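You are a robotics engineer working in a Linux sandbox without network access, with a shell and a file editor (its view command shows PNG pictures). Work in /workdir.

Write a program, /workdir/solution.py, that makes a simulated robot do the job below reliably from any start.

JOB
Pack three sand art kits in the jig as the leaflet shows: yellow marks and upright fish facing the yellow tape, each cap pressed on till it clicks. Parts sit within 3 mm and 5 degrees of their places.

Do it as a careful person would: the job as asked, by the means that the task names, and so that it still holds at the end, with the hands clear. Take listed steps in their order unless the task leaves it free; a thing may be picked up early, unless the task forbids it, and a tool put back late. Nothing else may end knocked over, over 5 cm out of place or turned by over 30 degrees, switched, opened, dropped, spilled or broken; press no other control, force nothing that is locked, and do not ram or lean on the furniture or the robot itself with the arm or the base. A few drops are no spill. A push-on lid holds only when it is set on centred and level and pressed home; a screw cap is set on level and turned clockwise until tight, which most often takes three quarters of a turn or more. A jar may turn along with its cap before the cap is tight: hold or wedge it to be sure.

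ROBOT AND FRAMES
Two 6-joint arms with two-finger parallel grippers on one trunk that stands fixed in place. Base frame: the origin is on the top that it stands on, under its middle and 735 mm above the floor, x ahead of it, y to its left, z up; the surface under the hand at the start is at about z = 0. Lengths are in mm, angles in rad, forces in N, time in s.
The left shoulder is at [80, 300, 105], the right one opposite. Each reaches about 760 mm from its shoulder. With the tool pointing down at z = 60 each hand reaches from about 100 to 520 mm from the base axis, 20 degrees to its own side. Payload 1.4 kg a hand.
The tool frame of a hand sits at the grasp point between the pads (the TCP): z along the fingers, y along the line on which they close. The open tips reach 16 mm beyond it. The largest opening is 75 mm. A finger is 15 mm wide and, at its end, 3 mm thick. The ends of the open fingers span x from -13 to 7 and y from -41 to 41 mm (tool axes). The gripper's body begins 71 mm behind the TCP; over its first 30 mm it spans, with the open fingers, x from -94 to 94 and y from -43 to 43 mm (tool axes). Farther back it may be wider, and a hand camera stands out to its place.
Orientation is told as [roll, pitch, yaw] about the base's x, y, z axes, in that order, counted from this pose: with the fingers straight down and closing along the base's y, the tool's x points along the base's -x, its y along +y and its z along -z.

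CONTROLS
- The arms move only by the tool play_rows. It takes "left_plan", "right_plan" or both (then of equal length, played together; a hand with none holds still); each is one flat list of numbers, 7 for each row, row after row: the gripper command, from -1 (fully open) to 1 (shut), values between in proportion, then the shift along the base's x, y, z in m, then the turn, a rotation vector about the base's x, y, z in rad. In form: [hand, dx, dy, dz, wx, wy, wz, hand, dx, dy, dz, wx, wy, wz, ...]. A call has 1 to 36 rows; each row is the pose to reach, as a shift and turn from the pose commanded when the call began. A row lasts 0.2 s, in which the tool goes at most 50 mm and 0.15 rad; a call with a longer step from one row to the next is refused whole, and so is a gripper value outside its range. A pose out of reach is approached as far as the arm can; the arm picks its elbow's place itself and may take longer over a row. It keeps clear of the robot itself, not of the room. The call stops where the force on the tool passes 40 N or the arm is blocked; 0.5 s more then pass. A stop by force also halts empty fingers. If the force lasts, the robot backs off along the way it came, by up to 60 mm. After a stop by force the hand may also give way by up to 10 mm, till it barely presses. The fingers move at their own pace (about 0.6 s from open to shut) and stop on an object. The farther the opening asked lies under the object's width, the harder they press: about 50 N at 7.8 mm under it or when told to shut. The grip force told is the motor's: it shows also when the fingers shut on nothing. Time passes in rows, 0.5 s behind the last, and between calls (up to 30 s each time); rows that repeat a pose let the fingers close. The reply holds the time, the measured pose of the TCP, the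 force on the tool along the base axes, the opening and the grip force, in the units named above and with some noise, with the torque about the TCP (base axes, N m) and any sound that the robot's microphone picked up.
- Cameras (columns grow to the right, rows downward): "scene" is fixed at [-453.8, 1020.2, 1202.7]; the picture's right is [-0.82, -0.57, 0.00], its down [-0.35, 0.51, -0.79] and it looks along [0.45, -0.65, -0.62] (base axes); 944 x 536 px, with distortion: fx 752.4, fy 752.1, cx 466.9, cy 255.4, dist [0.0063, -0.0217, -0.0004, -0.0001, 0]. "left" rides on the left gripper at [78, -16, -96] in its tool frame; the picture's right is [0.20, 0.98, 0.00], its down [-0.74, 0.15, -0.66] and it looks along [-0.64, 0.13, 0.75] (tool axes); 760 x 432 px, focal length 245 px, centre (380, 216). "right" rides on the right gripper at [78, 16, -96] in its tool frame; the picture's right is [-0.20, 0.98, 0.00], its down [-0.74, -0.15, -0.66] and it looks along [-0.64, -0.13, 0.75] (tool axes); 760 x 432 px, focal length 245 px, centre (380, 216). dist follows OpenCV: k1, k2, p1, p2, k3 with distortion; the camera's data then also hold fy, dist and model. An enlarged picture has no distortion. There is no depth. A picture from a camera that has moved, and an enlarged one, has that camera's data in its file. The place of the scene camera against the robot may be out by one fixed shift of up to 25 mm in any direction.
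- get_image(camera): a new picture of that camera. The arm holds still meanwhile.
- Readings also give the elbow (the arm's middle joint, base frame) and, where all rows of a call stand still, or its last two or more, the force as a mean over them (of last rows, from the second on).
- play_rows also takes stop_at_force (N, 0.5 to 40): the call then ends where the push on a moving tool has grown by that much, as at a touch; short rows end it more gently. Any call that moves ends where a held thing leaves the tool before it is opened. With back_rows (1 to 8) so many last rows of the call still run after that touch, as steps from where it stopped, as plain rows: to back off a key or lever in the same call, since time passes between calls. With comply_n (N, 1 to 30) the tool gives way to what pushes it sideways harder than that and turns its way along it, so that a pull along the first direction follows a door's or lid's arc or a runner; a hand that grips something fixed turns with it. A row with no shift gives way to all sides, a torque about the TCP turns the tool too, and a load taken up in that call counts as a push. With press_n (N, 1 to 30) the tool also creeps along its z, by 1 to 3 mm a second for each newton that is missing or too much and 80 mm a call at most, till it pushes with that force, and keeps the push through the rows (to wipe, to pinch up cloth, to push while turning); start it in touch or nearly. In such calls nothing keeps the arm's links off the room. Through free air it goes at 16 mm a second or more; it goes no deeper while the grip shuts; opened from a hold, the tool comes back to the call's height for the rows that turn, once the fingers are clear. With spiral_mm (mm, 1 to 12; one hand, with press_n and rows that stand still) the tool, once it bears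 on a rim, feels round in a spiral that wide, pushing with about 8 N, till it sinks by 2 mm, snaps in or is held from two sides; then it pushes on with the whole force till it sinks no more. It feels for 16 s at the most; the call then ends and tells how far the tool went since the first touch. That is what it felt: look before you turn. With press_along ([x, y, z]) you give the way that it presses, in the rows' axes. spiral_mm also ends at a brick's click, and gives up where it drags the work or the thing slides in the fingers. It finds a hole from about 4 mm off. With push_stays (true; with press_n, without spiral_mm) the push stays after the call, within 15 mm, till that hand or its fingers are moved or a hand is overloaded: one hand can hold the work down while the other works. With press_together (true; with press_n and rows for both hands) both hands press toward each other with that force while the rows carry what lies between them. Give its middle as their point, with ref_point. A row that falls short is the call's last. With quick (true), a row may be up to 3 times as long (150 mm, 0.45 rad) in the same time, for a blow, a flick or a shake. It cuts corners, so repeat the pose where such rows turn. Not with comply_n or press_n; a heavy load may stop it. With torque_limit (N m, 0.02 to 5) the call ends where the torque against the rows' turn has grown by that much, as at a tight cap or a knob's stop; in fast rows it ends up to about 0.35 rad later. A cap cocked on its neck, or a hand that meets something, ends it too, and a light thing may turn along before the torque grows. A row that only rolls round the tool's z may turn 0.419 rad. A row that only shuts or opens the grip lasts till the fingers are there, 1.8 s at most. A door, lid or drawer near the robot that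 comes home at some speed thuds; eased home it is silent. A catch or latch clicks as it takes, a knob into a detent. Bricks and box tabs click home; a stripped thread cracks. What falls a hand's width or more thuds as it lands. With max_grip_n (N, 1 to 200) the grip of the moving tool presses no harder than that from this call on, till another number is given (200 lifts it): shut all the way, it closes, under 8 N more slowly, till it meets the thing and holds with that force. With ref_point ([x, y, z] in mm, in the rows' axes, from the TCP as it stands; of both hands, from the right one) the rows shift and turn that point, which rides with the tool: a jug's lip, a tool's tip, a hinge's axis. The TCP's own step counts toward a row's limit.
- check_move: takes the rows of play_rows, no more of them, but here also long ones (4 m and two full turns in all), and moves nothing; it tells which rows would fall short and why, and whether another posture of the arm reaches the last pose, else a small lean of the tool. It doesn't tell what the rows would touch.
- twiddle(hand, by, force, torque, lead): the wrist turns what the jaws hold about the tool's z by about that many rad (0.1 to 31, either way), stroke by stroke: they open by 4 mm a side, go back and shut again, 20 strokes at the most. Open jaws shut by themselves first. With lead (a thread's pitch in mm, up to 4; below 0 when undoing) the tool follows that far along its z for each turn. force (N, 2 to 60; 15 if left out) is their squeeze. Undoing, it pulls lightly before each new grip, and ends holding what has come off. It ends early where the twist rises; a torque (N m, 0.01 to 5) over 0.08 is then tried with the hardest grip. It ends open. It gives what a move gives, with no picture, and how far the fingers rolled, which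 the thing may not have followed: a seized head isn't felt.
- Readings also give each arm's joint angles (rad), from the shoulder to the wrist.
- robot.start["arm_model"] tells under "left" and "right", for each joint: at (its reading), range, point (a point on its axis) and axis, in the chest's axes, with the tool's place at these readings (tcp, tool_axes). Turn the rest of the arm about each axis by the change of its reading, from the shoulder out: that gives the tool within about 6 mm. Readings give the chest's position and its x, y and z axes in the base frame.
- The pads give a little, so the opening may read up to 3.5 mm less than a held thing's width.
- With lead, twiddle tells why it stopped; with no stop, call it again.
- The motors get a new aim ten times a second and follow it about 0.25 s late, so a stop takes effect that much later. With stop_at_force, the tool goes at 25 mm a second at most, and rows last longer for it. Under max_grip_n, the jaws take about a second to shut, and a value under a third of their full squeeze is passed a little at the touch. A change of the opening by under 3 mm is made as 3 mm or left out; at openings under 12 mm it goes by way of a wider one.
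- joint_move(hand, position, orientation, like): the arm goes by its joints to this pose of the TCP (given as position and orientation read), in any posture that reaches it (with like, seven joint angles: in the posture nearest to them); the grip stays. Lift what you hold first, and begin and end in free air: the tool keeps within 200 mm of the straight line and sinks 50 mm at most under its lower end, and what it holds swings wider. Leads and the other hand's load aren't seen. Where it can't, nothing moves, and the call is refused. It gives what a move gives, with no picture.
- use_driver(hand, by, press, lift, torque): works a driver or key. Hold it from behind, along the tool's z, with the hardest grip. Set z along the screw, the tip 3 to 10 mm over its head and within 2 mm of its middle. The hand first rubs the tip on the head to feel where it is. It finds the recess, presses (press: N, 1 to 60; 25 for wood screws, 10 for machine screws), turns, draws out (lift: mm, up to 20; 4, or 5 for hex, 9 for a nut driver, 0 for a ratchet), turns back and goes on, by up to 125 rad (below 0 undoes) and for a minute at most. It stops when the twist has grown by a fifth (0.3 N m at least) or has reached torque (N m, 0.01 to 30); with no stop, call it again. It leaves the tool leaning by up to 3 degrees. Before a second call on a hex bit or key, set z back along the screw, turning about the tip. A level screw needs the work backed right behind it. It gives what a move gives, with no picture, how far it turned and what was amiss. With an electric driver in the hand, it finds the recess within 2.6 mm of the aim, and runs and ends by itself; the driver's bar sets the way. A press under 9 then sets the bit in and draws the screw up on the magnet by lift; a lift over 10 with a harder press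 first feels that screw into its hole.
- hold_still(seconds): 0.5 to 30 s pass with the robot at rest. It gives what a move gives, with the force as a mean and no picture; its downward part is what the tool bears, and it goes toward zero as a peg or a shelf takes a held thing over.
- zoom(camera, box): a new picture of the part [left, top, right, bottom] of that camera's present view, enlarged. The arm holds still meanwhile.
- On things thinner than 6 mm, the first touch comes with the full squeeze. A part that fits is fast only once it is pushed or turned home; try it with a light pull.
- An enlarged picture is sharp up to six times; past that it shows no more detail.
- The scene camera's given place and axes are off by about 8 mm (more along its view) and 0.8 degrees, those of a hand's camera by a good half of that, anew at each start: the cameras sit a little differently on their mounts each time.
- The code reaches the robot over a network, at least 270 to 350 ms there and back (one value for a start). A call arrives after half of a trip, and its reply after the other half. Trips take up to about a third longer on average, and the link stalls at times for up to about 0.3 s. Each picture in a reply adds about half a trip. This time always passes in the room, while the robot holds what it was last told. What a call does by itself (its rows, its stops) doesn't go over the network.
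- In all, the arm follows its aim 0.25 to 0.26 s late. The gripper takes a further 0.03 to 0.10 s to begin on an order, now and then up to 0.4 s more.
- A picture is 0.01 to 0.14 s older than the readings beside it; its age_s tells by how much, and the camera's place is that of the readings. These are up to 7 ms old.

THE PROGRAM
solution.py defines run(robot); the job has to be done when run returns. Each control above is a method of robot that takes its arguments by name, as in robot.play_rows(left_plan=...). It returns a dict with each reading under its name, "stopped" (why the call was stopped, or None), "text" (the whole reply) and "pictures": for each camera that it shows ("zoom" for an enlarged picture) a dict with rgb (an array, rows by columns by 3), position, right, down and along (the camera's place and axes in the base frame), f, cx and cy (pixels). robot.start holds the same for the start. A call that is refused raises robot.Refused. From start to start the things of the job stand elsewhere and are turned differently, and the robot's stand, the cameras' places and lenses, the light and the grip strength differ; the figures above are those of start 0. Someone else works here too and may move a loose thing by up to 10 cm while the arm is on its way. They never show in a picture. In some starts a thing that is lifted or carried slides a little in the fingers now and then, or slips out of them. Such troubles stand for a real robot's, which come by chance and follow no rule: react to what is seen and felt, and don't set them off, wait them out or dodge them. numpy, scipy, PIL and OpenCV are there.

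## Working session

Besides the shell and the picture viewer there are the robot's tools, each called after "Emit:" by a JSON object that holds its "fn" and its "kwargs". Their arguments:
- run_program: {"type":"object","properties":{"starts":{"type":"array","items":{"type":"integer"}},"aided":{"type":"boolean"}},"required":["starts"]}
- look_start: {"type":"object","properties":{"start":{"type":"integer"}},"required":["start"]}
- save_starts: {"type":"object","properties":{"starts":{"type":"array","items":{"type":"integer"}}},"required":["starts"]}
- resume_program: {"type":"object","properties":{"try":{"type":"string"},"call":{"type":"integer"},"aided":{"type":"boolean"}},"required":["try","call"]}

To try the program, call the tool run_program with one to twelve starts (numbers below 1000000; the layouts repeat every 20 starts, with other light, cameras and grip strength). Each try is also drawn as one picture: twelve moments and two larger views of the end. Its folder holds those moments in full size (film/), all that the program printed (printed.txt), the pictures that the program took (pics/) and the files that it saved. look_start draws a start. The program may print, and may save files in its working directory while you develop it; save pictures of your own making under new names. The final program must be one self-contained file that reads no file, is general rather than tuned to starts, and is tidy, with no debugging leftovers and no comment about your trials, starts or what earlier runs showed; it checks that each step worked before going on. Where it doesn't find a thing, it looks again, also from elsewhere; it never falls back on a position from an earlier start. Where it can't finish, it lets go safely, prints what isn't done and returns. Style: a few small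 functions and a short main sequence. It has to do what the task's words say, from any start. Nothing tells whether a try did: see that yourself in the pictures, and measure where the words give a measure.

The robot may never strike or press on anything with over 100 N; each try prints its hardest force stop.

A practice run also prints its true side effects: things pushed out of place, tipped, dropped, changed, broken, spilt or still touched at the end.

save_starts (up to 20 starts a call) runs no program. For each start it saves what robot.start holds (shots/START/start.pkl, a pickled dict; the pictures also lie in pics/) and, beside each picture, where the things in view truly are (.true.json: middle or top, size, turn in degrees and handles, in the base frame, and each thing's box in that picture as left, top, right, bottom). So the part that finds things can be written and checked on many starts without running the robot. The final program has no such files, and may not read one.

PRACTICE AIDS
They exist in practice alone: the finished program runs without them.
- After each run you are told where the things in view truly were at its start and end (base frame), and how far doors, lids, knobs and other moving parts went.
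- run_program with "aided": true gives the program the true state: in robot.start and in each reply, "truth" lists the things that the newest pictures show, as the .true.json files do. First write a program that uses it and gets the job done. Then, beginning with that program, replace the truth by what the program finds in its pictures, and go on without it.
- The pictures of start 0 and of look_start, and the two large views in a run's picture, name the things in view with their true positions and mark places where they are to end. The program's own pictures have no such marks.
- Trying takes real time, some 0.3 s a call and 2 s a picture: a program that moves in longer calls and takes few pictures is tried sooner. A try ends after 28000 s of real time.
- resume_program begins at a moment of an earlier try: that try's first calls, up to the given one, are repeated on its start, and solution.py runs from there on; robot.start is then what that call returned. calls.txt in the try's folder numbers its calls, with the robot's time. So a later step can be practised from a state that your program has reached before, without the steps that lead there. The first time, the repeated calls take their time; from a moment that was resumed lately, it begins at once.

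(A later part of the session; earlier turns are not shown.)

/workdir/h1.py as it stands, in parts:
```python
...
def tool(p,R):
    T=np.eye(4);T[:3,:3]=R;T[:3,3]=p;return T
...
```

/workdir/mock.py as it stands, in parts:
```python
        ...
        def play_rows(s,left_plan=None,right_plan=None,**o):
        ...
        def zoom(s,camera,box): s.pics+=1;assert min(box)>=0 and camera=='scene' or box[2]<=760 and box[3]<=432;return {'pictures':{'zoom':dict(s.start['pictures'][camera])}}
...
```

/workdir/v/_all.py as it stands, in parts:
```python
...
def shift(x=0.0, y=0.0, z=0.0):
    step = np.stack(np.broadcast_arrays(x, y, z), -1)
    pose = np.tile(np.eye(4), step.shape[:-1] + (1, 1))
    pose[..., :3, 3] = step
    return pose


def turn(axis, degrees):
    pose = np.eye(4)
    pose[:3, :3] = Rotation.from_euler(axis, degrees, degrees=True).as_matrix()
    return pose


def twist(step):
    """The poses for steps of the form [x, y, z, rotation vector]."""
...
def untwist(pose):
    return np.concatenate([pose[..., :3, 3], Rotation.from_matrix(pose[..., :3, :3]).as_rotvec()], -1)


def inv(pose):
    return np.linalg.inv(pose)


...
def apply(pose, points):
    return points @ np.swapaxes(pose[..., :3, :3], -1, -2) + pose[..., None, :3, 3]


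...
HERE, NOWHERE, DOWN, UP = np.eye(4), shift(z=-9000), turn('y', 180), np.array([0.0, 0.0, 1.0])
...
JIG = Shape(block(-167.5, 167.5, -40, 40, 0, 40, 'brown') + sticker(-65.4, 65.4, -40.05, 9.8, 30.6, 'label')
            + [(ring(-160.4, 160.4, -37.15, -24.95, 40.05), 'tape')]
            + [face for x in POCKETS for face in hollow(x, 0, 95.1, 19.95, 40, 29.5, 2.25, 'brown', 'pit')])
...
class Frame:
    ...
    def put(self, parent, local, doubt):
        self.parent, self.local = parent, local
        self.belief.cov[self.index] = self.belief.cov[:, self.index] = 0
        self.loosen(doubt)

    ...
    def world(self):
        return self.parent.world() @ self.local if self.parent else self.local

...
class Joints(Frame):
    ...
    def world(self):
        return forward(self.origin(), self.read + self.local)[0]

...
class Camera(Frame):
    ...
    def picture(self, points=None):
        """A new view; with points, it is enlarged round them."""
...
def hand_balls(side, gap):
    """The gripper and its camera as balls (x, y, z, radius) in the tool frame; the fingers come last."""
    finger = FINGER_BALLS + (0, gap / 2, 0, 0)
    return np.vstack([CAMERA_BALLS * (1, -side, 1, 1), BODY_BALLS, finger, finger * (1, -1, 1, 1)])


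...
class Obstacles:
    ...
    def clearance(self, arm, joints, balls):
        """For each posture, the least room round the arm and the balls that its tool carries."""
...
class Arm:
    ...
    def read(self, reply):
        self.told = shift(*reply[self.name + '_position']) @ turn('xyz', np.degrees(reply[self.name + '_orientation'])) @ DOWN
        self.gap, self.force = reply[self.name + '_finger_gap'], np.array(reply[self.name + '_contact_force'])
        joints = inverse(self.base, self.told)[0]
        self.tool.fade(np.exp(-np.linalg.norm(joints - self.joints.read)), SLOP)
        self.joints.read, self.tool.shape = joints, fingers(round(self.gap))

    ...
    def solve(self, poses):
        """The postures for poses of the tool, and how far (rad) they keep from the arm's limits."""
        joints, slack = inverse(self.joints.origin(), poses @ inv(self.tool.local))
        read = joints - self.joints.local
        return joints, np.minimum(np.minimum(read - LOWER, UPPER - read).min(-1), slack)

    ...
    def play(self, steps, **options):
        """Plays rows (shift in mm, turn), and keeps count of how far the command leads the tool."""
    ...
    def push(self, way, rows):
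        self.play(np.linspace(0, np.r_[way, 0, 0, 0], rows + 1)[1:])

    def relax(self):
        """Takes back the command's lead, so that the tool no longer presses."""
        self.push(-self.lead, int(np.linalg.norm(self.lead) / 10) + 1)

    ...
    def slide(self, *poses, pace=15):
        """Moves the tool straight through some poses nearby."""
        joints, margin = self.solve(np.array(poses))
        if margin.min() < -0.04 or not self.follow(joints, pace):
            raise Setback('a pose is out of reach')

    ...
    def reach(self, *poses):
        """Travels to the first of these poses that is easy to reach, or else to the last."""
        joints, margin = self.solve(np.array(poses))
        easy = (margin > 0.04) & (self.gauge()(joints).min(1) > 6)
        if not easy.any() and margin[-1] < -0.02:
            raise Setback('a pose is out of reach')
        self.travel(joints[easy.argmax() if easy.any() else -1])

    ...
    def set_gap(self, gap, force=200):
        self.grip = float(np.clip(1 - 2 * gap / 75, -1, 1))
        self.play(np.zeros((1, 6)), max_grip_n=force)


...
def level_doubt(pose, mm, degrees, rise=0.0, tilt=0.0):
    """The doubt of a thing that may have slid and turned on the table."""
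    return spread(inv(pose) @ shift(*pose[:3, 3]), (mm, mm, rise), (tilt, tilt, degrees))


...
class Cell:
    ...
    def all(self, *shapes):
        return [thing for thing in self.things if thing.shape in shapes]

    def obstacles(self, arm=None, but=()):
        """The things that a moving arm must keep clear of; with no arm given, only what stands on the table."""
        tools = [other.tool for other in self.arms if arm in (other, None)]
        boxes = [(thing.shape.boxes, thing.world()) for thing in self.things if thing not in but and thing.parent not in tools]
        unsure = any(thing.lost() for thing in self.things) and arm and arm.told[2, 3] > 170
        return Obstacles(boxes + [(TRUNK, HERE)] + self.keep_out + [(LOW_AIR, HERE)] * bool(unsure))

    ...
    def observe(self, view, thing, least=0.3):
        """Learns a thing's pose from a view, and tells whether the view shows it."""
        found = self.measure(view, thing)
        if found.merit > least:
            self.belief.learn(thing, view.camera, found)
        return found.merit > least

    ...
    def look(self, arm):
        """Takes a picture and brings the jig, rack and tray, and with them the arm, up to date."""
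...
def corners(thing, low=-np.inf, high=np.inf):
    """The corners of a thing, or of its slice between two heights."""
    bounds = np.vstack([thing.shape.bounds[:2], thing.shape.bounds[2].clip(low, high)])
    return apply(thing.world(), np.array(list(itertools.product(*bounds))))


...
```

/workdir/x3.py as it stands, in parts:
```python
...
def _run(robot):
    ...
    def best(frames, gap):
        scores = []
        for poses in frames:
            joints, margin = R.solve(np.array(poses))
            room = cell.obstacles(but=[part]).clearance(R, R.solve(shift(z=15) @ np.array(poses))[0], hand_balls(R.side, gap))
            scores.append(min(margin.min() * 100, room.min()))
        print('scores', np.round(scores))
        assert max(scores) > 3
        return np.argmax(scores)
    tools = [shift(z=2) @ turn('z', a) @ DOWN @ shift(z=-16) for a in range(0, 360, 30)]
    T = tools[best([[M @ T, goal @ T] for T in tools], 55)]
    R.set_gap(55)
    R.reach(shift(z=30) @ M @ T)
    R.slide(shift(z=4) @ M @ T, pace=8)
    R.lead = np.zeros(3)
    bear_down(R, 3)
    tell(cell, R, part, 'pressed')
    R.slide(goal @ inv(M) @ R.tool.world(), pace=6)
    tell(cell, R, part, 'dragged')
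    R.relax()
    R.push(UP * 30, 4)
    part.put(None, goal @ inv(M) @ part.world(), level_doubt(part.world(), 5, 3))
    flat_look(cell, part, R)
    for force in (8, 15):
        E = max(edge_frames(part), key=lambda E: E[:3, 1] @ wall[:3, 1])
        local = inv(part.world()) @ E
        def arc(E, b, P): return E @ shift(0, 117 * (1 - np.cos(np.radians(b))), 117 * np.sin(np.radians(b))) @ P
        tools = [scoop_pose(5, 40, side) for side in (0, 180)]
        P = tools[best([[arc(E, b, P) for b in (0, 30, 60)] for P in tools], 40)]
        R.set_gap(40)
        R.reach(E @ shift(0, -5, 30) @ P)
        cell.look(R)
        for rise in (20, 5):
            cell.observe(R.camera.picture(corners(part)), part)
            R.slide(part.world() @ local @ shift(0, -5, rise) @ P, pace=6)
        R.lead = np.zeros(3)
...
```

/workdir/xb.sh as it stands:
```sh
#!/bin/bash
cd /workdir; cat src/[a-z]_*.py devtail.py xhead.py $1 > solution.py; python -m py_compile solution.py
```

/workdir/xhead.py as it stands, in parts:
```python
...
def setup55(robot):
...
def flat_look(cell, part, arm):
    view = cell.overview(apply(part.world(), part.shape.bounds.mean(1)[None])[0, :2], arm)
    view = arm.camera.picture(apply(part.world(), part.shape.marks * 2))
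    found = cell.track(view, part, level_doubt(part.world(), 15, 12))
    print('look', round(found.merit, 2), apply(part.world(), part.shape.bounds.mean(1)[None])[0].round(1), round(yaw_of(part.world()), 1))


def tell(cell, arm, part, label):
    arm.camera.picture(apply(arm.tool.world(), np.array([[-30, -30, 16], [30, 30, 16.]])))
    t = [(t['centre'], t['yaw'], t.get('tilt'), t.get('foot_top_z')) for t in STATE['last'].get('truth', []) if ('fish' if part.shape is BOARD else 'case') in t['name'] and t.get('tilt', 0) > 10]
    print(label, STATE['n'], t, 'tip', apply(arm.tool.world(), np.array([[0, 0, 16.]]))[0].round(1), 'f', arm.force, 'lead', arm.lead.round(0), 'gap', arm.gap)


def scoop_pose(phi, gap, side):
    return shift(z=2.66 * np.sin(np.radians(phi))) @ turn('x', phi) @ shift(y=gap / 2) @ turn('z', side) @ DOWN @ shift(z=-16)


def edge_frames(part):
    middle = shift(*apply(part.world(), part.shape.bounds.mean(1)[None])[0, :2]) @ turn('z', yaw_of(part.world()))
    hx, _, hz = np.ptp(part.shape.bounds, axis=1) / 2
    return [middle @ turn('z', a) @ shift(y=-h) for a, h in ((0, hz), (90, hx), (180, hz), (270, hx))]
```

Emit:
{"fn": "resume_program", "kwargs": {"try": "024_start55", "call": 350, "aided": true}}

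```text
start 55: the program ran to its end; ended at 764 s after 29 calls; force stops 0; side effects: none; picture: runs/029_start55/film.png
truly, at the start (base frame, mm): packing jig middle [251.0, -104.0, 20.0], turned 35.0 degrees; clear kit case middle [211.0, 135.0, 65.0], turned -92.0 degrees; fish picture board middle [214.0, -375.0, 71.0], turned -90.0 degrees; carded sand strip middle [215.0, -458.0, 67.0], turned -90.0 degrees; long peeling stick middle [213.0, -509.0, 68.0], turned -90.0 degrees; clear kit case middle [291.0, 132.0, 65.0], turned -92.0 degrees; fish picture board middle [294.0, -375.0, 71.0], turned -90.0 degrees; carded sand strip middle [295.0, -458.0, 67.0], turned -90.0 degrees; long peeling stick middle [294.0, -512.0, 68.0], turned -90.0 degrees; clear kit case middle [370.0, 130.0, 65.0], turned -92.0 degrees; fish picture board middle [377.0, -375.0, 71.0], turned -90.0 degrees; carded sand strip middle [375.0, -458.0, 67.0], turned -90.0 degrees; long peeling stick middle [376.0, -508.0, 68.0], turned -90.0 degrees; red header cap middle [219.0, 232.0, 21.0], turned 9.0 degrees; red header cap middle [294.0, 250.0, 33.0], turned -92.0 degrees; red header cap middle [403.0, 235.0, 21.0], turned -163.0 degrees
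truly, at the end (base frame, mm): packing jig middle [251.0, -104.0, 20.0], turned 35.0 degrees; clear kit case middle [161.0, -167.0, 64.0], turned 35.0 degrees; fish picture board middle [214.0, -375.0, 71.0], turned -90.0 degrees; carded sand strip middle [215.0, -458.0, 67.0], turned -90.0 degrees; long peeling stick middle [213.0, -509.0, 68.0], turned -90.0 degrees; clear kit case middle [252.0, -104.0, 64.0], turned 35.0 degrees; fish picture board middle [159.0, -161.0, 73.0], turned 35.0 degrees; carded sand strip middle [295.0, -458.0, 67.0], turned -90.0 degrees; long peeling stick middle [294.0, -512.0, 68.0], turned -90.0 degrees; clear kit case middle [342.0, -40.0, 64.0], turned 35.0 degrees; fish picture board middle [363.0, -170.0, 1.0], turned 25.0 degrees; carded sand strip middle [375.0, -458.0, 67.0], turned -90.0 degrees; long peeling stick middle [376.0, -508.0, 68.0], turned -90.0 degrees; red header cap middle [219.0, 232.0, 21.0], turned 9.0 degrees; red header cap middle [294.0, 250.0, 33.0], turned -92.0 degrees; red header cap middle [403.0, 235.0, 21.0], turned -163.0 degrees
look 0.95 [ 375.5 -197.7    1. ] 22.4
scores [-13.  -5. -14. -11. -19. -71. -94. -34.   9.  -2. -12.  -9.]
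pressed 22 [([375.0, -198.0, 1.0], 22.0, 90, [0.0, 2.0])] tip [ 375.  -197.1    2.7] f [-1.4 -1.6  4.8] lead [-0.  0. -6.] gap 55.0
dragged 24 [([363.0, -170.0, 1.0], 25.0, 90, [0.0, 2.0])] tip [ 361.5 -161.7    4.3] f [ 2.2 -2.   6. ] lead [-15.   5.  -7.] gap 54.8
look 0.93 [ 362.  -167.5    1. ] 25.1
scores [ -17. -101.]
AssertionError
cpu 6 rss 193
```

```bash
cd /workdir && python - <<'EOF'
s=open('x3.py').read()
s=s.replace("tools = [shift(z=2) @ turn('z', a) @ DOWN @ shift(z=-16) for a in range(0, 360, 30)]",
 "tools = [shift(z=2 + 6 * abs(np.sin(np.radians(l)))) @ turn('ZY', (a, l)) @ DOWN @ shift(z=-16) for a in range(0, 360, 30) for l in (-20, 0, 20)]")
s=s.replace("tools = [scoop_pose(5, 40, side) for side in (0, 180)]",
 "tools = [shift(z=6 * abs(np.sin(np.radians(l)))) @ turn('x', 5) @ shift(y=20) @ turn('ZY', (side, l)) @ DOWN @ shift(z=-16) for side in (0, 180) for l in (-30, -20, -10, 0, 10, 20, 30)]")
s=s.replace("        return np.argmax(scores)","        return np.argmax(np.minimum(scores, 12))")
s=s.replace("    tell(cell, R, part, 'dragged')\n","    tell(cell, R, part, 'dragged')\n    R.slide(goal @ T, pace=6)\n    tell(cell, R, part, 'dragged')\n")
s=s.replace("print('scores', np.round(scores))","print('scores', np.round(scores) if len(scores) < 20 else max(scores))")
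open('x3.py','w').write(s)
EOF
./xb.sh x3.py
```

```text
(no output)
```

Emit:
{"fn": "resume_program", "kwargs": {"try": "024_start55", "call": 350, "aided": true}}

```text
start 55: the program ran to its end; ended at 861 s after 94 calls; force stops 0; side effects: none; picture: runs/030_start55/film.png
truly, at the start (base frame, mm): packing jig middle [251.0, -104.0, 20.0], turned 35.0 degrees; clear kit case middle [211.0, 135.0, 65.0], turned -92.0 degrees; fish picture board middle [214.0, -375.0, 71.0], turned -90.0 degrees; carded sand strip middle [215.0, -458.0, 67.0], turned -90.0 degrees; long peeling stick middle [213.0, -509.0, 68.0], turned -90.0 degrees; clear kit case middle [291.0, 132.0, 65.0], turned -92.0 degrees; fish picture board middle [294.0, -375.0, 71.0], turned -90.0 degrees; carded sand strip middle [295.0, -458.0, 67.0], turned -90.0 degrees; long peeling stick middle [294.0, -512.0, 68.0], turned -90.0 degrees; clear kit case middle [370.0, 130.0, 65.0], turned -92.0 degrees; fish picture board middle [377.0, -375.0, 71.0], turned -90.0 degrees; carded sand strip middle [375.0, -458.0, 67.0], turned -90.0 degrees; long peeling stick middle [376.0, -508.0, 68.0], turned -90.0 degrees; red header cap middle [219.0, 232.0, 21.0], turned 9.0 degrees; red header cap middle [294.0, 250.0, 33.0], turned -92.0 degrees; red header cap middle [403.0, 235.0, 21.0], turned -163.0 degrees
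truly, at the end (base frame, mm): packing jig middle [251.0, -104.0, 20.0], turned 35.0 degrees; clear kit case middle [161.0, -167.0, 64.0], turned 35.0 degrees; fish picture board middle [214.0, -375.0, 71.0], turned -90.0 degrees; carded sand strip middle [215.0, -458.0, 67.0], turned -90.0 degrees; long peeling stick middle [213.0, -509.0, 68.0], turned -90.0 degrees; clear kit case middle [252.0, -104.0, 64.0], turned 35.0 degrees; fish picture board middle [159.0, -161.0, 73.0], turned 35.0 degrees; carded sand strip middle [295.0, -458.0, 67.0], turned -90.0 degrees; long peeling stick middle [294.0, -512.0, 68.0], turned -90.0 degrees; clear kit case middle [342.0, -40.0, 64.0], turned 35.0 degrees; fish picture board middle [357.0, -157.0, 1.0], turned 26.0 degrees; carded sand strip middle [375.0, -458.0, 67.0], turned -90.0 degrees; long peeling stick middle [376.0, -508.0, 68.0], turned -90.0 degrees; red header cap middle [219.0, 232.0, 21.0], turned 9.0 degrees; red header cap middle [294.0, 250.0, 33.0], turned -92.0 degrees; red header cap middle [403.0, 235.0, 21.0], turned -163.0 degrees
0.0, 2.0])] tip [ 354.6 -153.3    5.9] f [-0.4 -2.4  2.6] lead [-18.  -4.  -6.] gap 54.8
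look 0.93 [ 358.9 -168.7    1. ] 23.7
scores [  16.   16.    5.  -14.  -32.  -58.  -96.  -99. -100. -102. -113. -111. -109. -107.]
down 41 [([359.0, -171.0, 1.0], 23.0, 90, [0.0, 2.0])] tip [ 377.2 -209.1    6.1] f [-3.1 -0.5  4.4] lead [ 0. -1. -2.] gap 39.9
pushed 43 [([359.0, -170.0, 1.0], 23.0, 90, [0.0, 2.0])] tip [ 375.4 -200.9    5.5] f [ 1.6 -0.9  3. ] lead [-5.  7. -2.] gap 39.9
pressed 48 [([359.0, -170.0, 1.0], 23.0, 90, [0.0, 2.0])] tip [ 375.4 -201.     4.9] f [-3.8 -3.4 12.8] lead [ -5.   7. -13.] gap 39.9
eased 50 [([359.0, -170.0, 1.0], 23.0, 90, [0.0, 2.0])] tip [ 375.3 -201.1    5.4] f [-0.3 -1.6  2.3] lead [-5.  7. -0.] gap 39.9
arc 10 52 [([355.0, -163.0, 1.0], 22.0, 90, [0.0, 2.0])] tip [ 368.2 -194.1   18.7] f [ 0.7 -0.9 -0.3] lead [1. 2. 7.] gap 39.9
arc 25 54 [([355.0, -163.0, 1.0], 22.0, 90, [0.0, 2.0])] tip [ 364.  -182.1   49.6] f [-0.8  0.1  0.1] lead [ 1. -1.  5.] gap 39.9
arc 45 56 [([355.0, -163.0, 1.0], 22.0, 90, [0.0, 2.0])] tip [ 355.  -160.9   82.5] f [-1.5 -1.1 -1.9] lead [ 1. -0.  5.] gap 39.9
arc 60 58 [([355.0, -163.0, 1.0], 22.0, 90, [0.0, 2.0])] tip [ 344.6 -137.8  100.8] f [-0.4  0.4 -0.9] lead [ 2. -1.  6.] gap 39.9
look 0.94 [ 355.  -160.7    1. ] 22.2
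scores [  16.   16.    9.  -10.  -28.  -54.  -93. -114. -112. -109. -107. -104. -101.  -99.]
down 71 [([355.0, -163.0, 1.0], 22.0, 90, [0.0, 2.0])] tip [ 372.1 -200.6    6. ] f [-1.1  0.3  2.8] lead [-0.  1.  0.] gap 39.9
pushed 73 [([355.0, -158.0, 1.0], 23.0, 90, [0.0, 3.0])] tip [ 371.1 -189.6    6.3] f [ 0.7 -1.  -0.6] lead [-6.  6.  0.] gap 39.9
pressed 80 [([355.0, -158.0, 1.0], 23.0, 90, [0.0, 2.0])] tip [ 371.3 -189.3    5.2] f [-5.7 -2.8 14.7] lead [ -6.   6. -17.] gap 39.9
eased 82 [([355.0, -158.0, 1.0], 23.0, 90, [0.0, 3.0])] tip [ 371.  -189.8    6.4] f [-0.5 -0.9 -0.6] lead [-6.  6. -1.] gap 40.1
arc 10 84 [([355.0, -158.0, 9.0], 23.0, 98, [0.0, 19.0])] tip [ 370.8 -188.2   22.1] f [ 1.7 -1.7  0.5] lead [-6.  6.  3.] gap 40.1
arc 25 86 [([357.0, -157.0, 1.0], 26.0, 90, [0.0, 2.0])] tip [ 366.9 -177.7   52.5] f [ 0.1 -0.5  0. ] lead [-6.  5.  2.] gap 39.9
arc 45 88 [([357.0, -157.0, 1.0], 26.0, 90, [0.0, 2.0])] tip [ 351.7 -152.3   82.7] f [ 1.4 -0.2 -1.3] lead [-0.  2.  5.] gap 39.9
arc 60 90 [([357.0, -157.0, 1.0], 26.0, 90, [0.0, 2.0])] tip [ 342.8 -129.5  103.1] f [-1.4 -0.5 -1.1] lead [-1.  2.  3.] gap 39.9
look 0.91 [ 357.1 -154.2    1. ] 26.1
cpu 9 rss 211
```

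```bash
cd /workdir && cat > x4.py <<'EOF'
def bear_down(arm, force):
    start = arm.force[2]
    while arm.force[2] < start + force and arm.lead[2] > -25:
        arm.push(-UP * 3, 2)


def _run(robot):
    cell, part = setup55(robot)
    L, R = cell.arms
    jig = cell.all(JIG)[0]
    def best(frames, gap):
        scores = []
        for poses in frames:
            joints, margin = R.solve(np.array(poses))
            room = cell.obstacles(but=[part]).clearance(R, R.solve(shift(z=15) @ np.array(poses))[0], hand_balls(R.side, gap))
            scores.append(min(margin.min() * 100, room.min()))
        assert max(scores) > 3
        return np.argmax(np.minimum(scores, 8) - np.tile(abs(np.arange(-3, 4)), 2) * 0.1)
    def arc(E, b, P): return E @ shift(0, 117 * (1 - np.cos(np.radians(b))), 117 * np.sin(np.radians(b))) @ P
    tools = [shift(z=6 * abs(np.sin(np.radians(l)))) @ turn('x', 5) @ shift(y=20) @ turn('ZY', (side, l)) @ DOWN @ shift(z=-16) for side in (0, 180) for l in (-30, -20, -10, 0, 10, 20, 30)]
    for trial in range(2):
        flat_look(cell, part, R)
        wall = jig.world() @ shift(0, -40)
        E = max(edge_frames(part), key=lambda E: E[:3, 1] @ wall[:3, 1])
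        local = inv(part.world()) @ E
        G = wall @ shift((inv(wall) @ E @ shift(y=58))[0, 3], -117)
        P = tools[best([[E @ P] + [arc(G, b, P) for b in (0, 30, 60)] for P in tools], 40)]
        R.set_gap(40)
        R.reach(E @ shift(0, -5, 30) @ P)
        cell.look(R)
        for rise in (20, 5):
            cell.observe(R.camera.picture(corners(part)), part)
            R.slide(part.world() @ local @ shift(0, -5, rise) @ P, pace=6)
        R.lead = np.zeros(3)
        bear_down(R, 2)
        tell(cell, R, part, 'down')
        for _ in range(3):
            R.slide(G @ shift(0, 3, -1) @ P, pace=4)
            tell(cell, R, part, 'pushed')
            if R.lead @ G[:3, 1] > 14: break
        R.push(G[:3, 1] * (16 - R.lead @ G[:3, 1]), 4)
        bear_down(R, 10)
        tell(cell, R, part, 'pressed')
        way = [arc(G, b, P)[:3, 3] - arc(G, 0, P)[:3, 3] + G[:3, 1] * b / 8 - UP * R.lead[2] * min(b / 4, 1) for b in np.linspace(0, 55, 31)[1:]]
        R.play(np.c_[way, np.zeros((30, 3))])
        tell(cell, R, part, 'arc')
        R.relax()
        tell(cell, R, part, 'relaxed')
        R.camera.picture()
        now = inv(G) @ R.tool.world() @ inv(P)
        print(now[:3, 3])
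        R.slide(G @ shift(0, now[1, 3] + 5, now[2, 3] - 22) @ P, pace=4)
        tell(cell, R, part, 'lowered')
        R.slide(G @ shift(0, 117 - 20 - 12, 85) @ P, pace=4)
        tell(cell, R, part, 'forward')
        R.set_gap(0, 30)
        tell(cell, R, part, 'shut')
        R.push(UP * 20, 4)
        tell(cell, R, part, 'lifted')
        if R.gap > 0.6: break
        R.push(UP * 30, 4)
        part.put(None, G @ inv(local), level_doubt(part.world(), 5, 3))
EOF
./xb.sh x4.py
```

```text
(no output)
```

Emit:
{"fn": "resume_program", "kwargs": {"try": "024_start55", "call": 350, "aided": true}}

```text
start 55: the program ran to its end; ended at 855 s after 93 calls; force stops 0; side effects: none; picture: runs/031_start55/film.png
truly, at the start (base frame, mm): packing jig middle [251.0, -104.0, 20.0], turned 35.0 degrees; clear kit case middle [211.0, 135.0, 65.0], turned -92.0 degrees; fish picture board middle [214.0, -375.0, 71.0], turned -90.0 degrees; carded sand strip middle [215.0, -458.0, 67.0], turned -90.0 degrees; long peeling stick middle [213.0, -509.0, 68.0], turned -90.0 degrees; clear kit case middle [291.0, 132.0, 65.0], turned -92.0 degrees; fish picture board middle [294.0, -375.0, 71.0], turned -90.0 degrees; carded sand strip middle [295.0, -458.0, 67.0], turned -90.0 degrees; long peeling stick middle [294.0, -512.0, 68.0], turned -90.0 degrees; clear kit case middle [370.0, 130.0, 65.0], turned -92.0 degrees; fish picture board middle [377.0, -375.0, 71.0], turned -90.0 degrees; carded sand strip middle [375.0, -458.0, 67.0], turned -90.0 degrees; long peeling stick middle [376.0, -508.0, 68.0], turned -90.0 degrees; red header cap middle [219.0, 232.0, 21.0], turned 9.0 degrees; red header cap middle [294.0, 250.0, 33.0], turned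 -92.0 degrees; red header cap middle [403.0, 235.0, 21.0], turned -163.0 degrees
truly, at the end (base frame, mm): packing jig middle [250.0, -103.0, 20.0], turned 36.0 degrees; clear kit case middle [161.0, -166.0, 64.0], turned 36.0 degrees; fish picture board middle [214.0, -375.0, 71.0], turned -90.0 degrees; carded sand strip middle [215.0, -458.0, 67.0], turned -90.0 degrees; long peeling stick middle [213.0, -509.0, 68.0], turned -90.0 degrees; clear kit case middle [251.0, -102.0, 64.0], turned 36.0 degrees; fish picture board middle [159.0, -161.0, 73.0], turned 36.0 degrees; carded sand strip middle [295.0, -458.0, 67.0], turned -90.0 degrees; long peeling stick middle [294.0, -512.0, 68.0], turned -90.0 degrees; clear kit case middle [340.0, -38.0, 64.0], turned 36.0 degrees; fish picture board middle [367.0, -146.0, 1.0], turned 36.0 degrees; carded sand strip middle [375.0, -458.0, 67.0], turned -90.0 degrees; long peeling stick middle [376.0, -508.0, 68.0], turned -90.0 degrees; red header cap middle [219.0, 232.0, 21.0], turned 9.0 degrees; red header cap middle [294.0, 250.0, 33.0], turned -92.0 degrees; red header cap middle [403.0, 235.0, 21.0], turned -163.0 degrees
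 tip [ 371.2 -183.2    4.4] f [ 1.3 -0.5  4.1] lead [-18.  -1.  -7.] gap 39.9
pressed 39 [([363.0, -144.0, 1.0], 34.0, 90, [0.0, 2.0])] tip [ 371.  -182.9    3.6] f [-0.1 -2.3 14.2] lead [-22.   4. -22.] gap 39.9
arc 41 [([363.0, -143.0, 1.0], 35.0, 90, [0.0, 2.0])] tip [ 313.7 -132.8   94.1] f [ 0.  -1.   0.1] lead [1. 1. 5.] gap 39.9
relaxed 43 [([363.0, -143.0, 1.0], 35.0, 90, [0.0, 2.0])] tip [ 314.1 -132.8   92.1] f [2.6 0.6 1.1] lead [-0.  0.  2.] gap 39.9
[-12.67  77.47  87.25]
lowered 46 [([363.0, -143.0, 1.0], 35.0, 90, [0.0, 2.0])] tip [ 321.6 -122.8   69. ] f [ 0.9 -0.5  0.2] lead [-0.  2.  2.] gap 39.9
forward 48 [([363.0, -143.0, 1.0], 35.0, 90, [0.0, 2.0])] tip [ 318.6 -119.2   84.2] f [-0.9 -1.   0.2] lead [1. 2. 7.] gap 39.9
shut 50 [([363.0, -143.0, 1.0], 35.0, 90, [0.0, 2.0])] tip [ 318.4 -119.2   86.9] f [-0.5  0.5 -1. ] lead [1. 2. 4.] gap 0.0
lifted 52 [([363.0, -143.0, 1.0], 35.0, 90, [0.0, 2.0])] tip [ 318.5 -119.   105.7] f [-0.8 -0.3 -0.7] lead [1. 1. 5.] gap 0.0
look 0.94 [ 361.8 -144.8    1. ] 34.5
down 67 [([363.0, -143.0, 1.0], 35.0, 90, [0.0, 2.0])] tip [ 387.1 -180.3    4.3] f [-0.9 -0.8  2.9] lead [-0. -0. -4.] gap 39.9
pushed 69 [([363.0, -143.0, 1.0], 35.0, 90, [0.0, 2.0])] tip [ 386.8 -179.     4.1] f [ 0.2 -1.6  6.4] lead [-4.  3. -6.] gap 39.9
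pushed 71 [([363.0, -143.0, 1.0], 35.0, 90, [0.0, 2.0])] tip [ 386.5 -178.8    4. ] f [ 0.2 -1.3  5.5] lead [-7.  6. -7.] gap 40.1
pushed 73 [([363.0, -143.0, 1.0], 35.0, 90, [0.0, 2.0])] tip [ 386.2 -178.4    4.1] f [ 1.6 -3.1  6.2] lead [-9.  9. -8.] gap 40.1
pressed 79 [([363.0, -143.0, 1.0], 35.0, 90, [0.0, 2.0])] tip [ 386.3 -178.     3.1] f [-0.4 -3.2 14.6] lead [-11.  11. -19.] gap 40.1
arc 81 [([367.0, -146.0, 1.0], 36.0, 90, [0.0, 2.0])] tip [ 342.5 -120.7   93.3] f [ 0.8 -0.9 -0.8] lead [-1.  2.  6.] gap 39.9
relaxed 83 [([367.0, -146.0, 1.0], 36.0, 90, [0.0, 2.0])] tip [ 343.3 -121.    91.8] f [ 0.2 -0.1  0.6] lead [-1.  0.  2.] gap 39.9
[-1.5  70.61 87.39]
lowered 86 [([367.0, -146.0, 1.0], 36.0, 90, [0.0, 2.0])] tip [ 341.1 -117.3   68.8] f [0.4 0.6 0.1] lead [-0.  2.  2.] gap 39.9
forward 88 [([367.0, -146.0, 1.0], 36.0, 90, [0.0, 2.0])] tip [ 335.4 -106.9   86. ] f [ 0.7 -0.6 -0.6] lead [1. 0. 5.] gap 39.9
shut 90 [([367.0, -146.0, 1.0], 36.0, 90, [0.0, 2.0])] tip [ 335.3 -107.1   88.5] f [-0.4 -0.3 -1. ] lead [1. 1. 2.] gap 0.0
lifted 92 [([367.0, -146.0, 1.0], 36.0, 90, [0.0, 2.0])] tip [ 335.2 -107.   107.3] f [1.9 0.3 0.1] lead [1. 1. 3.] gap 0.0
cpu 7 rss 191
```

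```bash
cd /workdir && wc -l runs/031_start55/calls.txt; sed -n '427,432p' runs/031_start55/calls.txt; grep '^#7[7-9]\|^#80' runs/031_start55/log.txt | cut -c1-120; cat > x5.py <<'EOF'
def _run(robot):
    n = np.array([-0.574, 0.819, 0]); grip = 1 - 2 * 40 / 75
    def at(b): return n * (117 * (1 - np.cos(np.radians(b))) + b / 8) + UP * (117 * np.sin(np.radians(b)) + 19 * min(b / 4, 1))
    bs = (0, 4, 8, 13, 18, 24, 30, 37, 45, 55)
    for b0, b1 in zip(bs, bs[1:]):
        way = np.array([at(b) - at(b0) for b in np.linspace(b0, b1, 5)[1:]])
        r = robot.play_rows(right_plan=np.c_[np.full(4, grip), way / 1000, np.zeros((4, 3))].ravel().tolist())
        z = robot.zoom(camera='right', box=[250, 130, 510, 280])
        print(b1, r['right_position'], r['right_contact_force'], [(t['centre'], t['yaw'], t.get('tilt'), t.get('foot_top_z')) for t in z['truth'] if 'fish' in t['name'] and t.get('tilt', 0) > 10])


def run(robot): _run(robot)
EOF
./xb.sh x5.py
```

```text
443 runs/031_start55/calls.txt
427 831.6 s play_rows
428 832.9 s play_rows
429 833.2 s zoom
430 840.3 s play_rows
431 840.7 s zoom
432 841.9 s play_rows
#77 t=832 right rows=2 d=[-0. -0. -3.] p=[ 387.2 -180.9   16. ] f=[-0.8 -4.5 11. ] gap=40.1  
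#78 t=833 right rows=2 d=[-0. -0. -3.] p=[ 387.2 -180.9   15.8] f=[-0.4 -3.2 14.6] gap=40.1  
#79 zoom {'camera': 'right', 'box': [266, 110, 511, 249]}
#80 t=840 right rows=30 d=[-32.52  46.53 114.91] p=[ 344.6 -125.   105.8] f=[ 0.8 -0.9 -0.8] gap=39.9  {'heard': 'thud'}
```

Emit:
{"fn": "resume_program", "kwargs": {"try": "031_start55", "call": 429, "aided": true}}

```text
start 55: the program ran to its end; ended at 853 s after 18 calls; force stops 0; side effects: none; picture: runs/032_start55/film.png
truly, at the start (base frame, mm): packing jig middle [251.0, -104.0, 20.0], turned 35.0 degrees; clear kit case middle [211.0, 135.0, 65.0], turned -92.0 degrees; fish picture board middle [214.0, -375.0, 71.0], turned -90.0 degrees; carded sand strip middle [215.0, -458.0, 67.0], turned -90.0 degrees; long peeling stick middle [213.0, -509.0, 68.0], turned -90.0 degrees; clear kit case middle [291.0, 132.0, 65.0], turned -92.0 degrees; fish picture board middle [294.0, -375.0, 71.0], turned -90.0 degrees; carded sand strip middle [295.0, -458.0, 67.0], turned -90.0 degrees; long peeling stick middle [294.0, -512.0, 68.0], turned -90.0 degrees; clear kit case middle [370.0, 130.0, 65.0], turned -92.0 degrees; fish picture board middle [377.0, -375.0, 71.0], turned -90.0 degrees; carded sand strip middle [375.0, -458.0, 67.0], turned -90.0 degrees; long peeling stick middle [376.0, -508.0, 68.0], turned -90.0 degrees; red header cap middle [219.0, 232.0, 21.0], turned 9.0 degrees; red header cap middle [294.0, 250.0, 33.0], turned -92.0 degrees; red header cap middle [403.0, 235.0, 21.0], turned -163.0 degrees
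truly, at the end (base frame, mm): packing jig middle [251.0, -103.0, 20.0], turned 35.0 degrees; clear kit case middle [161.0, -166.0, 64.0], turned 36.0 degrees; fish picture board middle [214.0, -375.0, 71.0], turned -90.0 degrees; carded sand strip middle [215.0, -458.0, 67.0], turned -90.0 degrees; long peeling stick middle [213.0, -509.0, 68.0], turned -90.0 degrees; clear kit case middle [251.0, -103.0, 64.0], turned 36.0 degrees; fish picture board middle [159.0, -161.0, 73.0], turned 36.0 degrees; carded sand strip middle [295.0, -458.0, 67.0], turned -90.0 degrees; long peeling stick middle [294.0, -512.0, 68.0], turned -90.0 degrees; clear kit case middle [341.0, -40.0, 64.0], turned 35.0 degrees; fish picture board middle [364.0, -143.0, 1.0], turned 35.0 degrees; carded sand strip middle [375.0, -458.0, 67.0], turned -90.0 degrees; long peeling stick middle [376.0, -508.0, 68.0], turned -90.0 degrees; red header cap middle [219.0, 232.0, 21.0], turned 9.0 degrees; red header cap middle [294.0, 250.0, 33.0], turned -92.0 degrees; red header cap middle [403.0, 235.0, 21.0], turned -163.0 degrees
4 [383.4, -177.6, 20.6] [1.5, -1.6, -0.9] [([364.0, -143.0, 3.0], 35.0, 91, [0.0, 5.0])]
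8 [382.6, -176.9, 28.5] [1.4, -3.1, -0.9] [([363.0, -143.0, 6.0], 35.0, 95, [0.0, 13.0])]
13 [382.0, -175.8, 38.6] [1.7, -2.3, -0.9] [([363.0, -142.0, 12.0], 35.0, 100, [0.0, 23.0])]
18 [380.6, -173.9, 48.4] [0.8, -1.5, -0.3] [([362.0, -141.0, 16.0], 35.0, 105, [0.0, 33.0])]
24 [378.5, -170.2, 60.4] [2.0, -1.6, 0.9] [([361.0, -139.0, 22.0], 35.0, 112, [0.0, 45.0])]
30 [364.8, -156.2, 68.9] [0.3, -0.3, -1.1] [([364.0, -143.0, 1.0], 35.0, 90, [0.0, 2.0])]
37 [358.8, -147.8, 80.6] [1.0, 0.3, -1.1] [([364.0, -143.0, 1.0], 35.0, 90, [0.0, 2.0])]
45 [352.8, -138.0, 94.1] [1.1, 0.1, 1.4] [([364.0, -143.0, 1.0], 35.0, 90, [0.0, 2.0])]
55 [343.2, -124.7, 106.7] [-2.2, -1.9, -1.0] [([364.0, -143.0, 1.0], 35.0, 90, [0.0, 2.0])]
```

```bash
cd /workdir && cat > x5.py <<'EOF'
def _run(robot):
    n = np.array([-0.574, 0.819, 0]); grip = 1 - 2 * 40 / 75
    r = robot.hold_still(seconds=0.5)
    T = shift(*r['right_position']) @ turn('xyz', np.degrees(r['right_orientation'])) @ DOWN
    e = np.cross(n, UP)
    print('lean', np.degrees(np.arcsin(T[:3, 2] @ e)))
    tip = T[:3, :3] @ (0, -20 * np.sign(T[:3, 1] @ n), 16)
    sign = np.sign(np.cross(n, T[:3, 2]) @ e) * np.sign(T[:3, 2] @ e)
    def pose(b):
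        R = twist(np.r_[0, 0, 0, n * sign * np.radians(np.interp(b, (3, 8), (0, 30)))])
        rad = np.radians(b); squeeze = np.interp(b, (0, 30), (15, 9))
        p = n * (117 - (117 - squeeze) * np.cos(rad) - 15) + UP * ((117 - squeeze) * np.sin(rad) + 21 * min(b / 3, 1))
        R[:3, 3] = p + tip - R[:3, :3] @ tip
        return R
    bs = (0, 3, 8, 20, 30, 40, 50, 60)
    for b0, b1 in zip(bs, bs[1:]):
        rows = [np.r_[grip, (pose(b) - pose(b0))[:3, 3] / 1000, untwist(pose(b) @ inv(pose(b0)))[3:]] for b in np.linspace(b0, b1, 7)[1:]]
        r = robot.play_rows(right_plan=np.ravel(rows).tolist())
        z = robot.zoom(camera='right', box=[250, 130, 510, 280])
        T = shift(*r['right_position']) @ turn('xyz', np.degrees(r['right_orientation'])) @ DOWN
        print(b1, apply(T, np.array([[0, -20 * np.sign(T[:3, 1] @ n), 16]]))[0].round(1), r['right_contact_force'], [(t['centre'], t['yaw'], t.get('tilt'), t.get('foot_top_z')) for t in z['truth'] if 'fish' in t['name'] and t['centre'][0] > 330 and t['centre'][1] > -300])


def run(robot): _run(robot)
EOF
./xb.sh x5.py
```

```text
(no output)
```

Emit:
{"fn": "resume_program", "kwargs": {"try": "031_start55", "call": 429, "aided": true}}

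```text
start 55: the program ran to its end; ended at 853 s after 15 calls; force stops 0; side effects: none; picture: runs/033_start55/film.png
truly, at the start (base frame, mm): packing jig middle [251.0, -104.0, 20.0], turned 35.0 degrees; clear kit case middle [211.0, 135.0, 65.0], turned -92.0 degrees; fish picture board middle [214.0, -375.0, 71.0], turned -90.0 degrees; carded sand strip middle [215.0, -458.0, 67.0], turned -90.0 degrees; long peeling stick middle [213.0, -509.0, 68.0], turned -90.0 degrees; clear kit case middle [291.0, 132.0, 65.0], turned -92.0 degrees; fish picture board middle [294.0, -375.0, 71.0], turned -90.0 degrees; carded sand strip middle [295.0, -458.0, 67.0], turned -90.0 degrees; long peeling stick middle [294.0, -512.0, 68.0], turned -90.0 degrees; clear kit case middle [370.0, 130.0, 65.0], turned -92.0 degrees; fish picture board middle [377.0, -375.0, 71.0], turned -90.0 degrees; carded sand strip middle [375.0, -458.0, 67.0], turned -90.0 degrees; long peeling stick middle [376.0, -508.0, 68.0], turned -90.0 degrees; red header cap middle [219.0, 232.0, 21.0], turned 9.0 degrees; red header cap middle [294.0, 250.0, 33.0], turned -92.0 degrees; red header cap middle [403.0, 235.0, 21.0], turned -163.0 degrees
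truly, at the end (base frame, mm): packing jig middle [251.0, -104.0, 20.0], turned 35.0 degrees; clear kit case middle [161.0, -167.0, 64.0], turned 35.0 degrees; fish picture board middle [214.0, -375.0, 71.0], turned -90.0 degrees; carded sand strip middle [215.0, -458.0, 67.0], turned -90.0 degrees; long peeling stick middle [213.0, -509.0, 68.0], turned -90.0 degrees; clear kit case middle [252.0, -104.0, 64.0], turned 35.0 degrees; fish picture board middle [159.0, -161.0, 73.0], turned 35.0 degrees; carded sand strip middle [295.0, -458.0, 67.0], turned -90.0 degrees; long peeling stick middle [294.0, -512.0, 68.0], turned -90.0 degrees; clear kit case middle [341.0, -40.0, 64.0], turned 35.0 degrees; fish picture board middle [364.0, -143.0, 1.0], turned 35.0 degrees; red header cap middle [219.0, 232.0, 21.0], turned 9.0 degrees; red header cap middle [294.0, 250.0, 33.0], turned -92.0 degrees; red header cap middle [403.0, 235.0, 21.0], turned -163.0 degrees; kit packing leaflet middle [539.0, -232.0, 133.0], turned -92.0 degrees; card board middle [295.0, -425.0, 17.0], turned -90.0 degrees
lean 19.313025484183083
3 [ 399.2 -189.1    3.9] [0.4, -2.0, -0.2] [([364.0, -143.0, 2.0], 35.0, 91, [0.0, 5.0])]
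8 [ 399.3 -189.8   15.6] [3.6, -0.8, -0.1] [([363.0, -142.0, 7.0], 35.0, 96, [0.0, 15.0])]
20 [ 389.6 -181.8   33.1] [-0.4, -1.0, -1.4] [([364.0, -143.0, 1.0], 35.0, 90, [0.0, 2.0])]
30 [ 386.5 -174.5   50. ] [-0.2, 0.0, -0.8] [([364.0, -143.0, 1.0], 35.0, 90, [0.0, 2.0])]
40 [ 380.3 -165.7   65.3] [-0.7, -0.8, -1.7] [([364.0, -143.0, 1.0], 35.0, 90, [0.0, 2.0])]
50 [ 372.5 -154.7   78.2] [0.4, -0.8, -1.1] [([364.0, -143.0, 1.0], 35.0, 90, [0.0, 2.0])]
60 [ 363.7 -142.7   89.8] [0.0, -0.6, -0.6] [([364.0, -143.0, 1.0], 35.0, 90, [0.0, 2.0])]
```

```bash
cd /workdir; ls; wc -l src/*.py; grep -n "say(" src/*.py; cat build.sh
```

```text
__pycache__
an1.py
build.sh
d1.py
d2.py
d3.py
d4.py
dev.py
devtail.py
dry.py
e1.py
e19.py
e2.py
e20.py
e21.py
e22.py
e3.py
ed.py
ev.py
exp2.py
exp3.py
exp4.py
exp5.py
exp_base.py
f1.py
f2.py
f3.py
fin.py
fin2.py
fl.py
fp.py
fq.py
g1.py
g10.py
g11.py
g2.py
g3.py
g4.py
g5.py
g6.py
g7.py
g8.py
g9.py
gd.py
gd2.py
h1.py
h2.py
h3.py
h4.py
ho.py
jt.py
k1.py
kin.py
lg.py
m1.py
m2.py
m3.py
m4.py
m5.py
mem.py
mock.py
mockall.sh
mv.py
p1.py
p2.py
p3.py
pic.py
pics
pk.py
pr.py
pres.py
rel.py
rep.py
rows.py
runs
s2.py
sheet.py
shots
sl.py
sol_024.py
solution.py
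src
src_017
src_018
src_021
src_old
src_pre19
st.py
start0
su.py
sv.py
sv2.py
t1.py
t2.py
t3.py
tr.py
ts.py
v
vt.py
wv.py
x1.py
x2.py
x3.py
x4.py
x5.py
xb.sh
xhead.py
yawtr.py
   75 src/a_head.py
  120 src/b_shapes.py
  253 src/c_vision.py
   42 src/d_kinematics.py
  136 src/e_belief.py
  103 src/f_room.py
  158 src/g_plan.py
  163 src/h_arm.py
  170 src/i_cell.py
   99 src/j_survey.py
  421 src/k_act.py
 1740 total
src/k_act.py:183:            say('      lag', sink, [], [float(lag)], 'lead', self.arm.lead)
src/k_act.py:205:            say('      poke', untwist(self.offset), 'tilt', self.tilt)
src/k_act.py:232:            say('      inspect', arm.name, np.degrees(np.arctan2(-back, up)), np.percentile(np.linalg.norm(slot - rim, axis=1), 90))
src/k_act.py:236:            say('      inspect NO', arm.name, np.degrees(np.arctan2(-back, up)))
src/k_act.py:274:        say('      square', rise, gap)
src/k_act.py:301:        say('      skew', kind is STRIPS and view and skew(view, part.parent.world() @ part.seat.local), part.proud())
#!/bin/bash
cd /workdir; if [ "$1" = final ]; then cat src/[a-z]_*.py > solution.py; else cat src/[a-z]_*.py devtail.py > solution.py; fi; python -m py_compile solution.py && wc -l solution.py
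```

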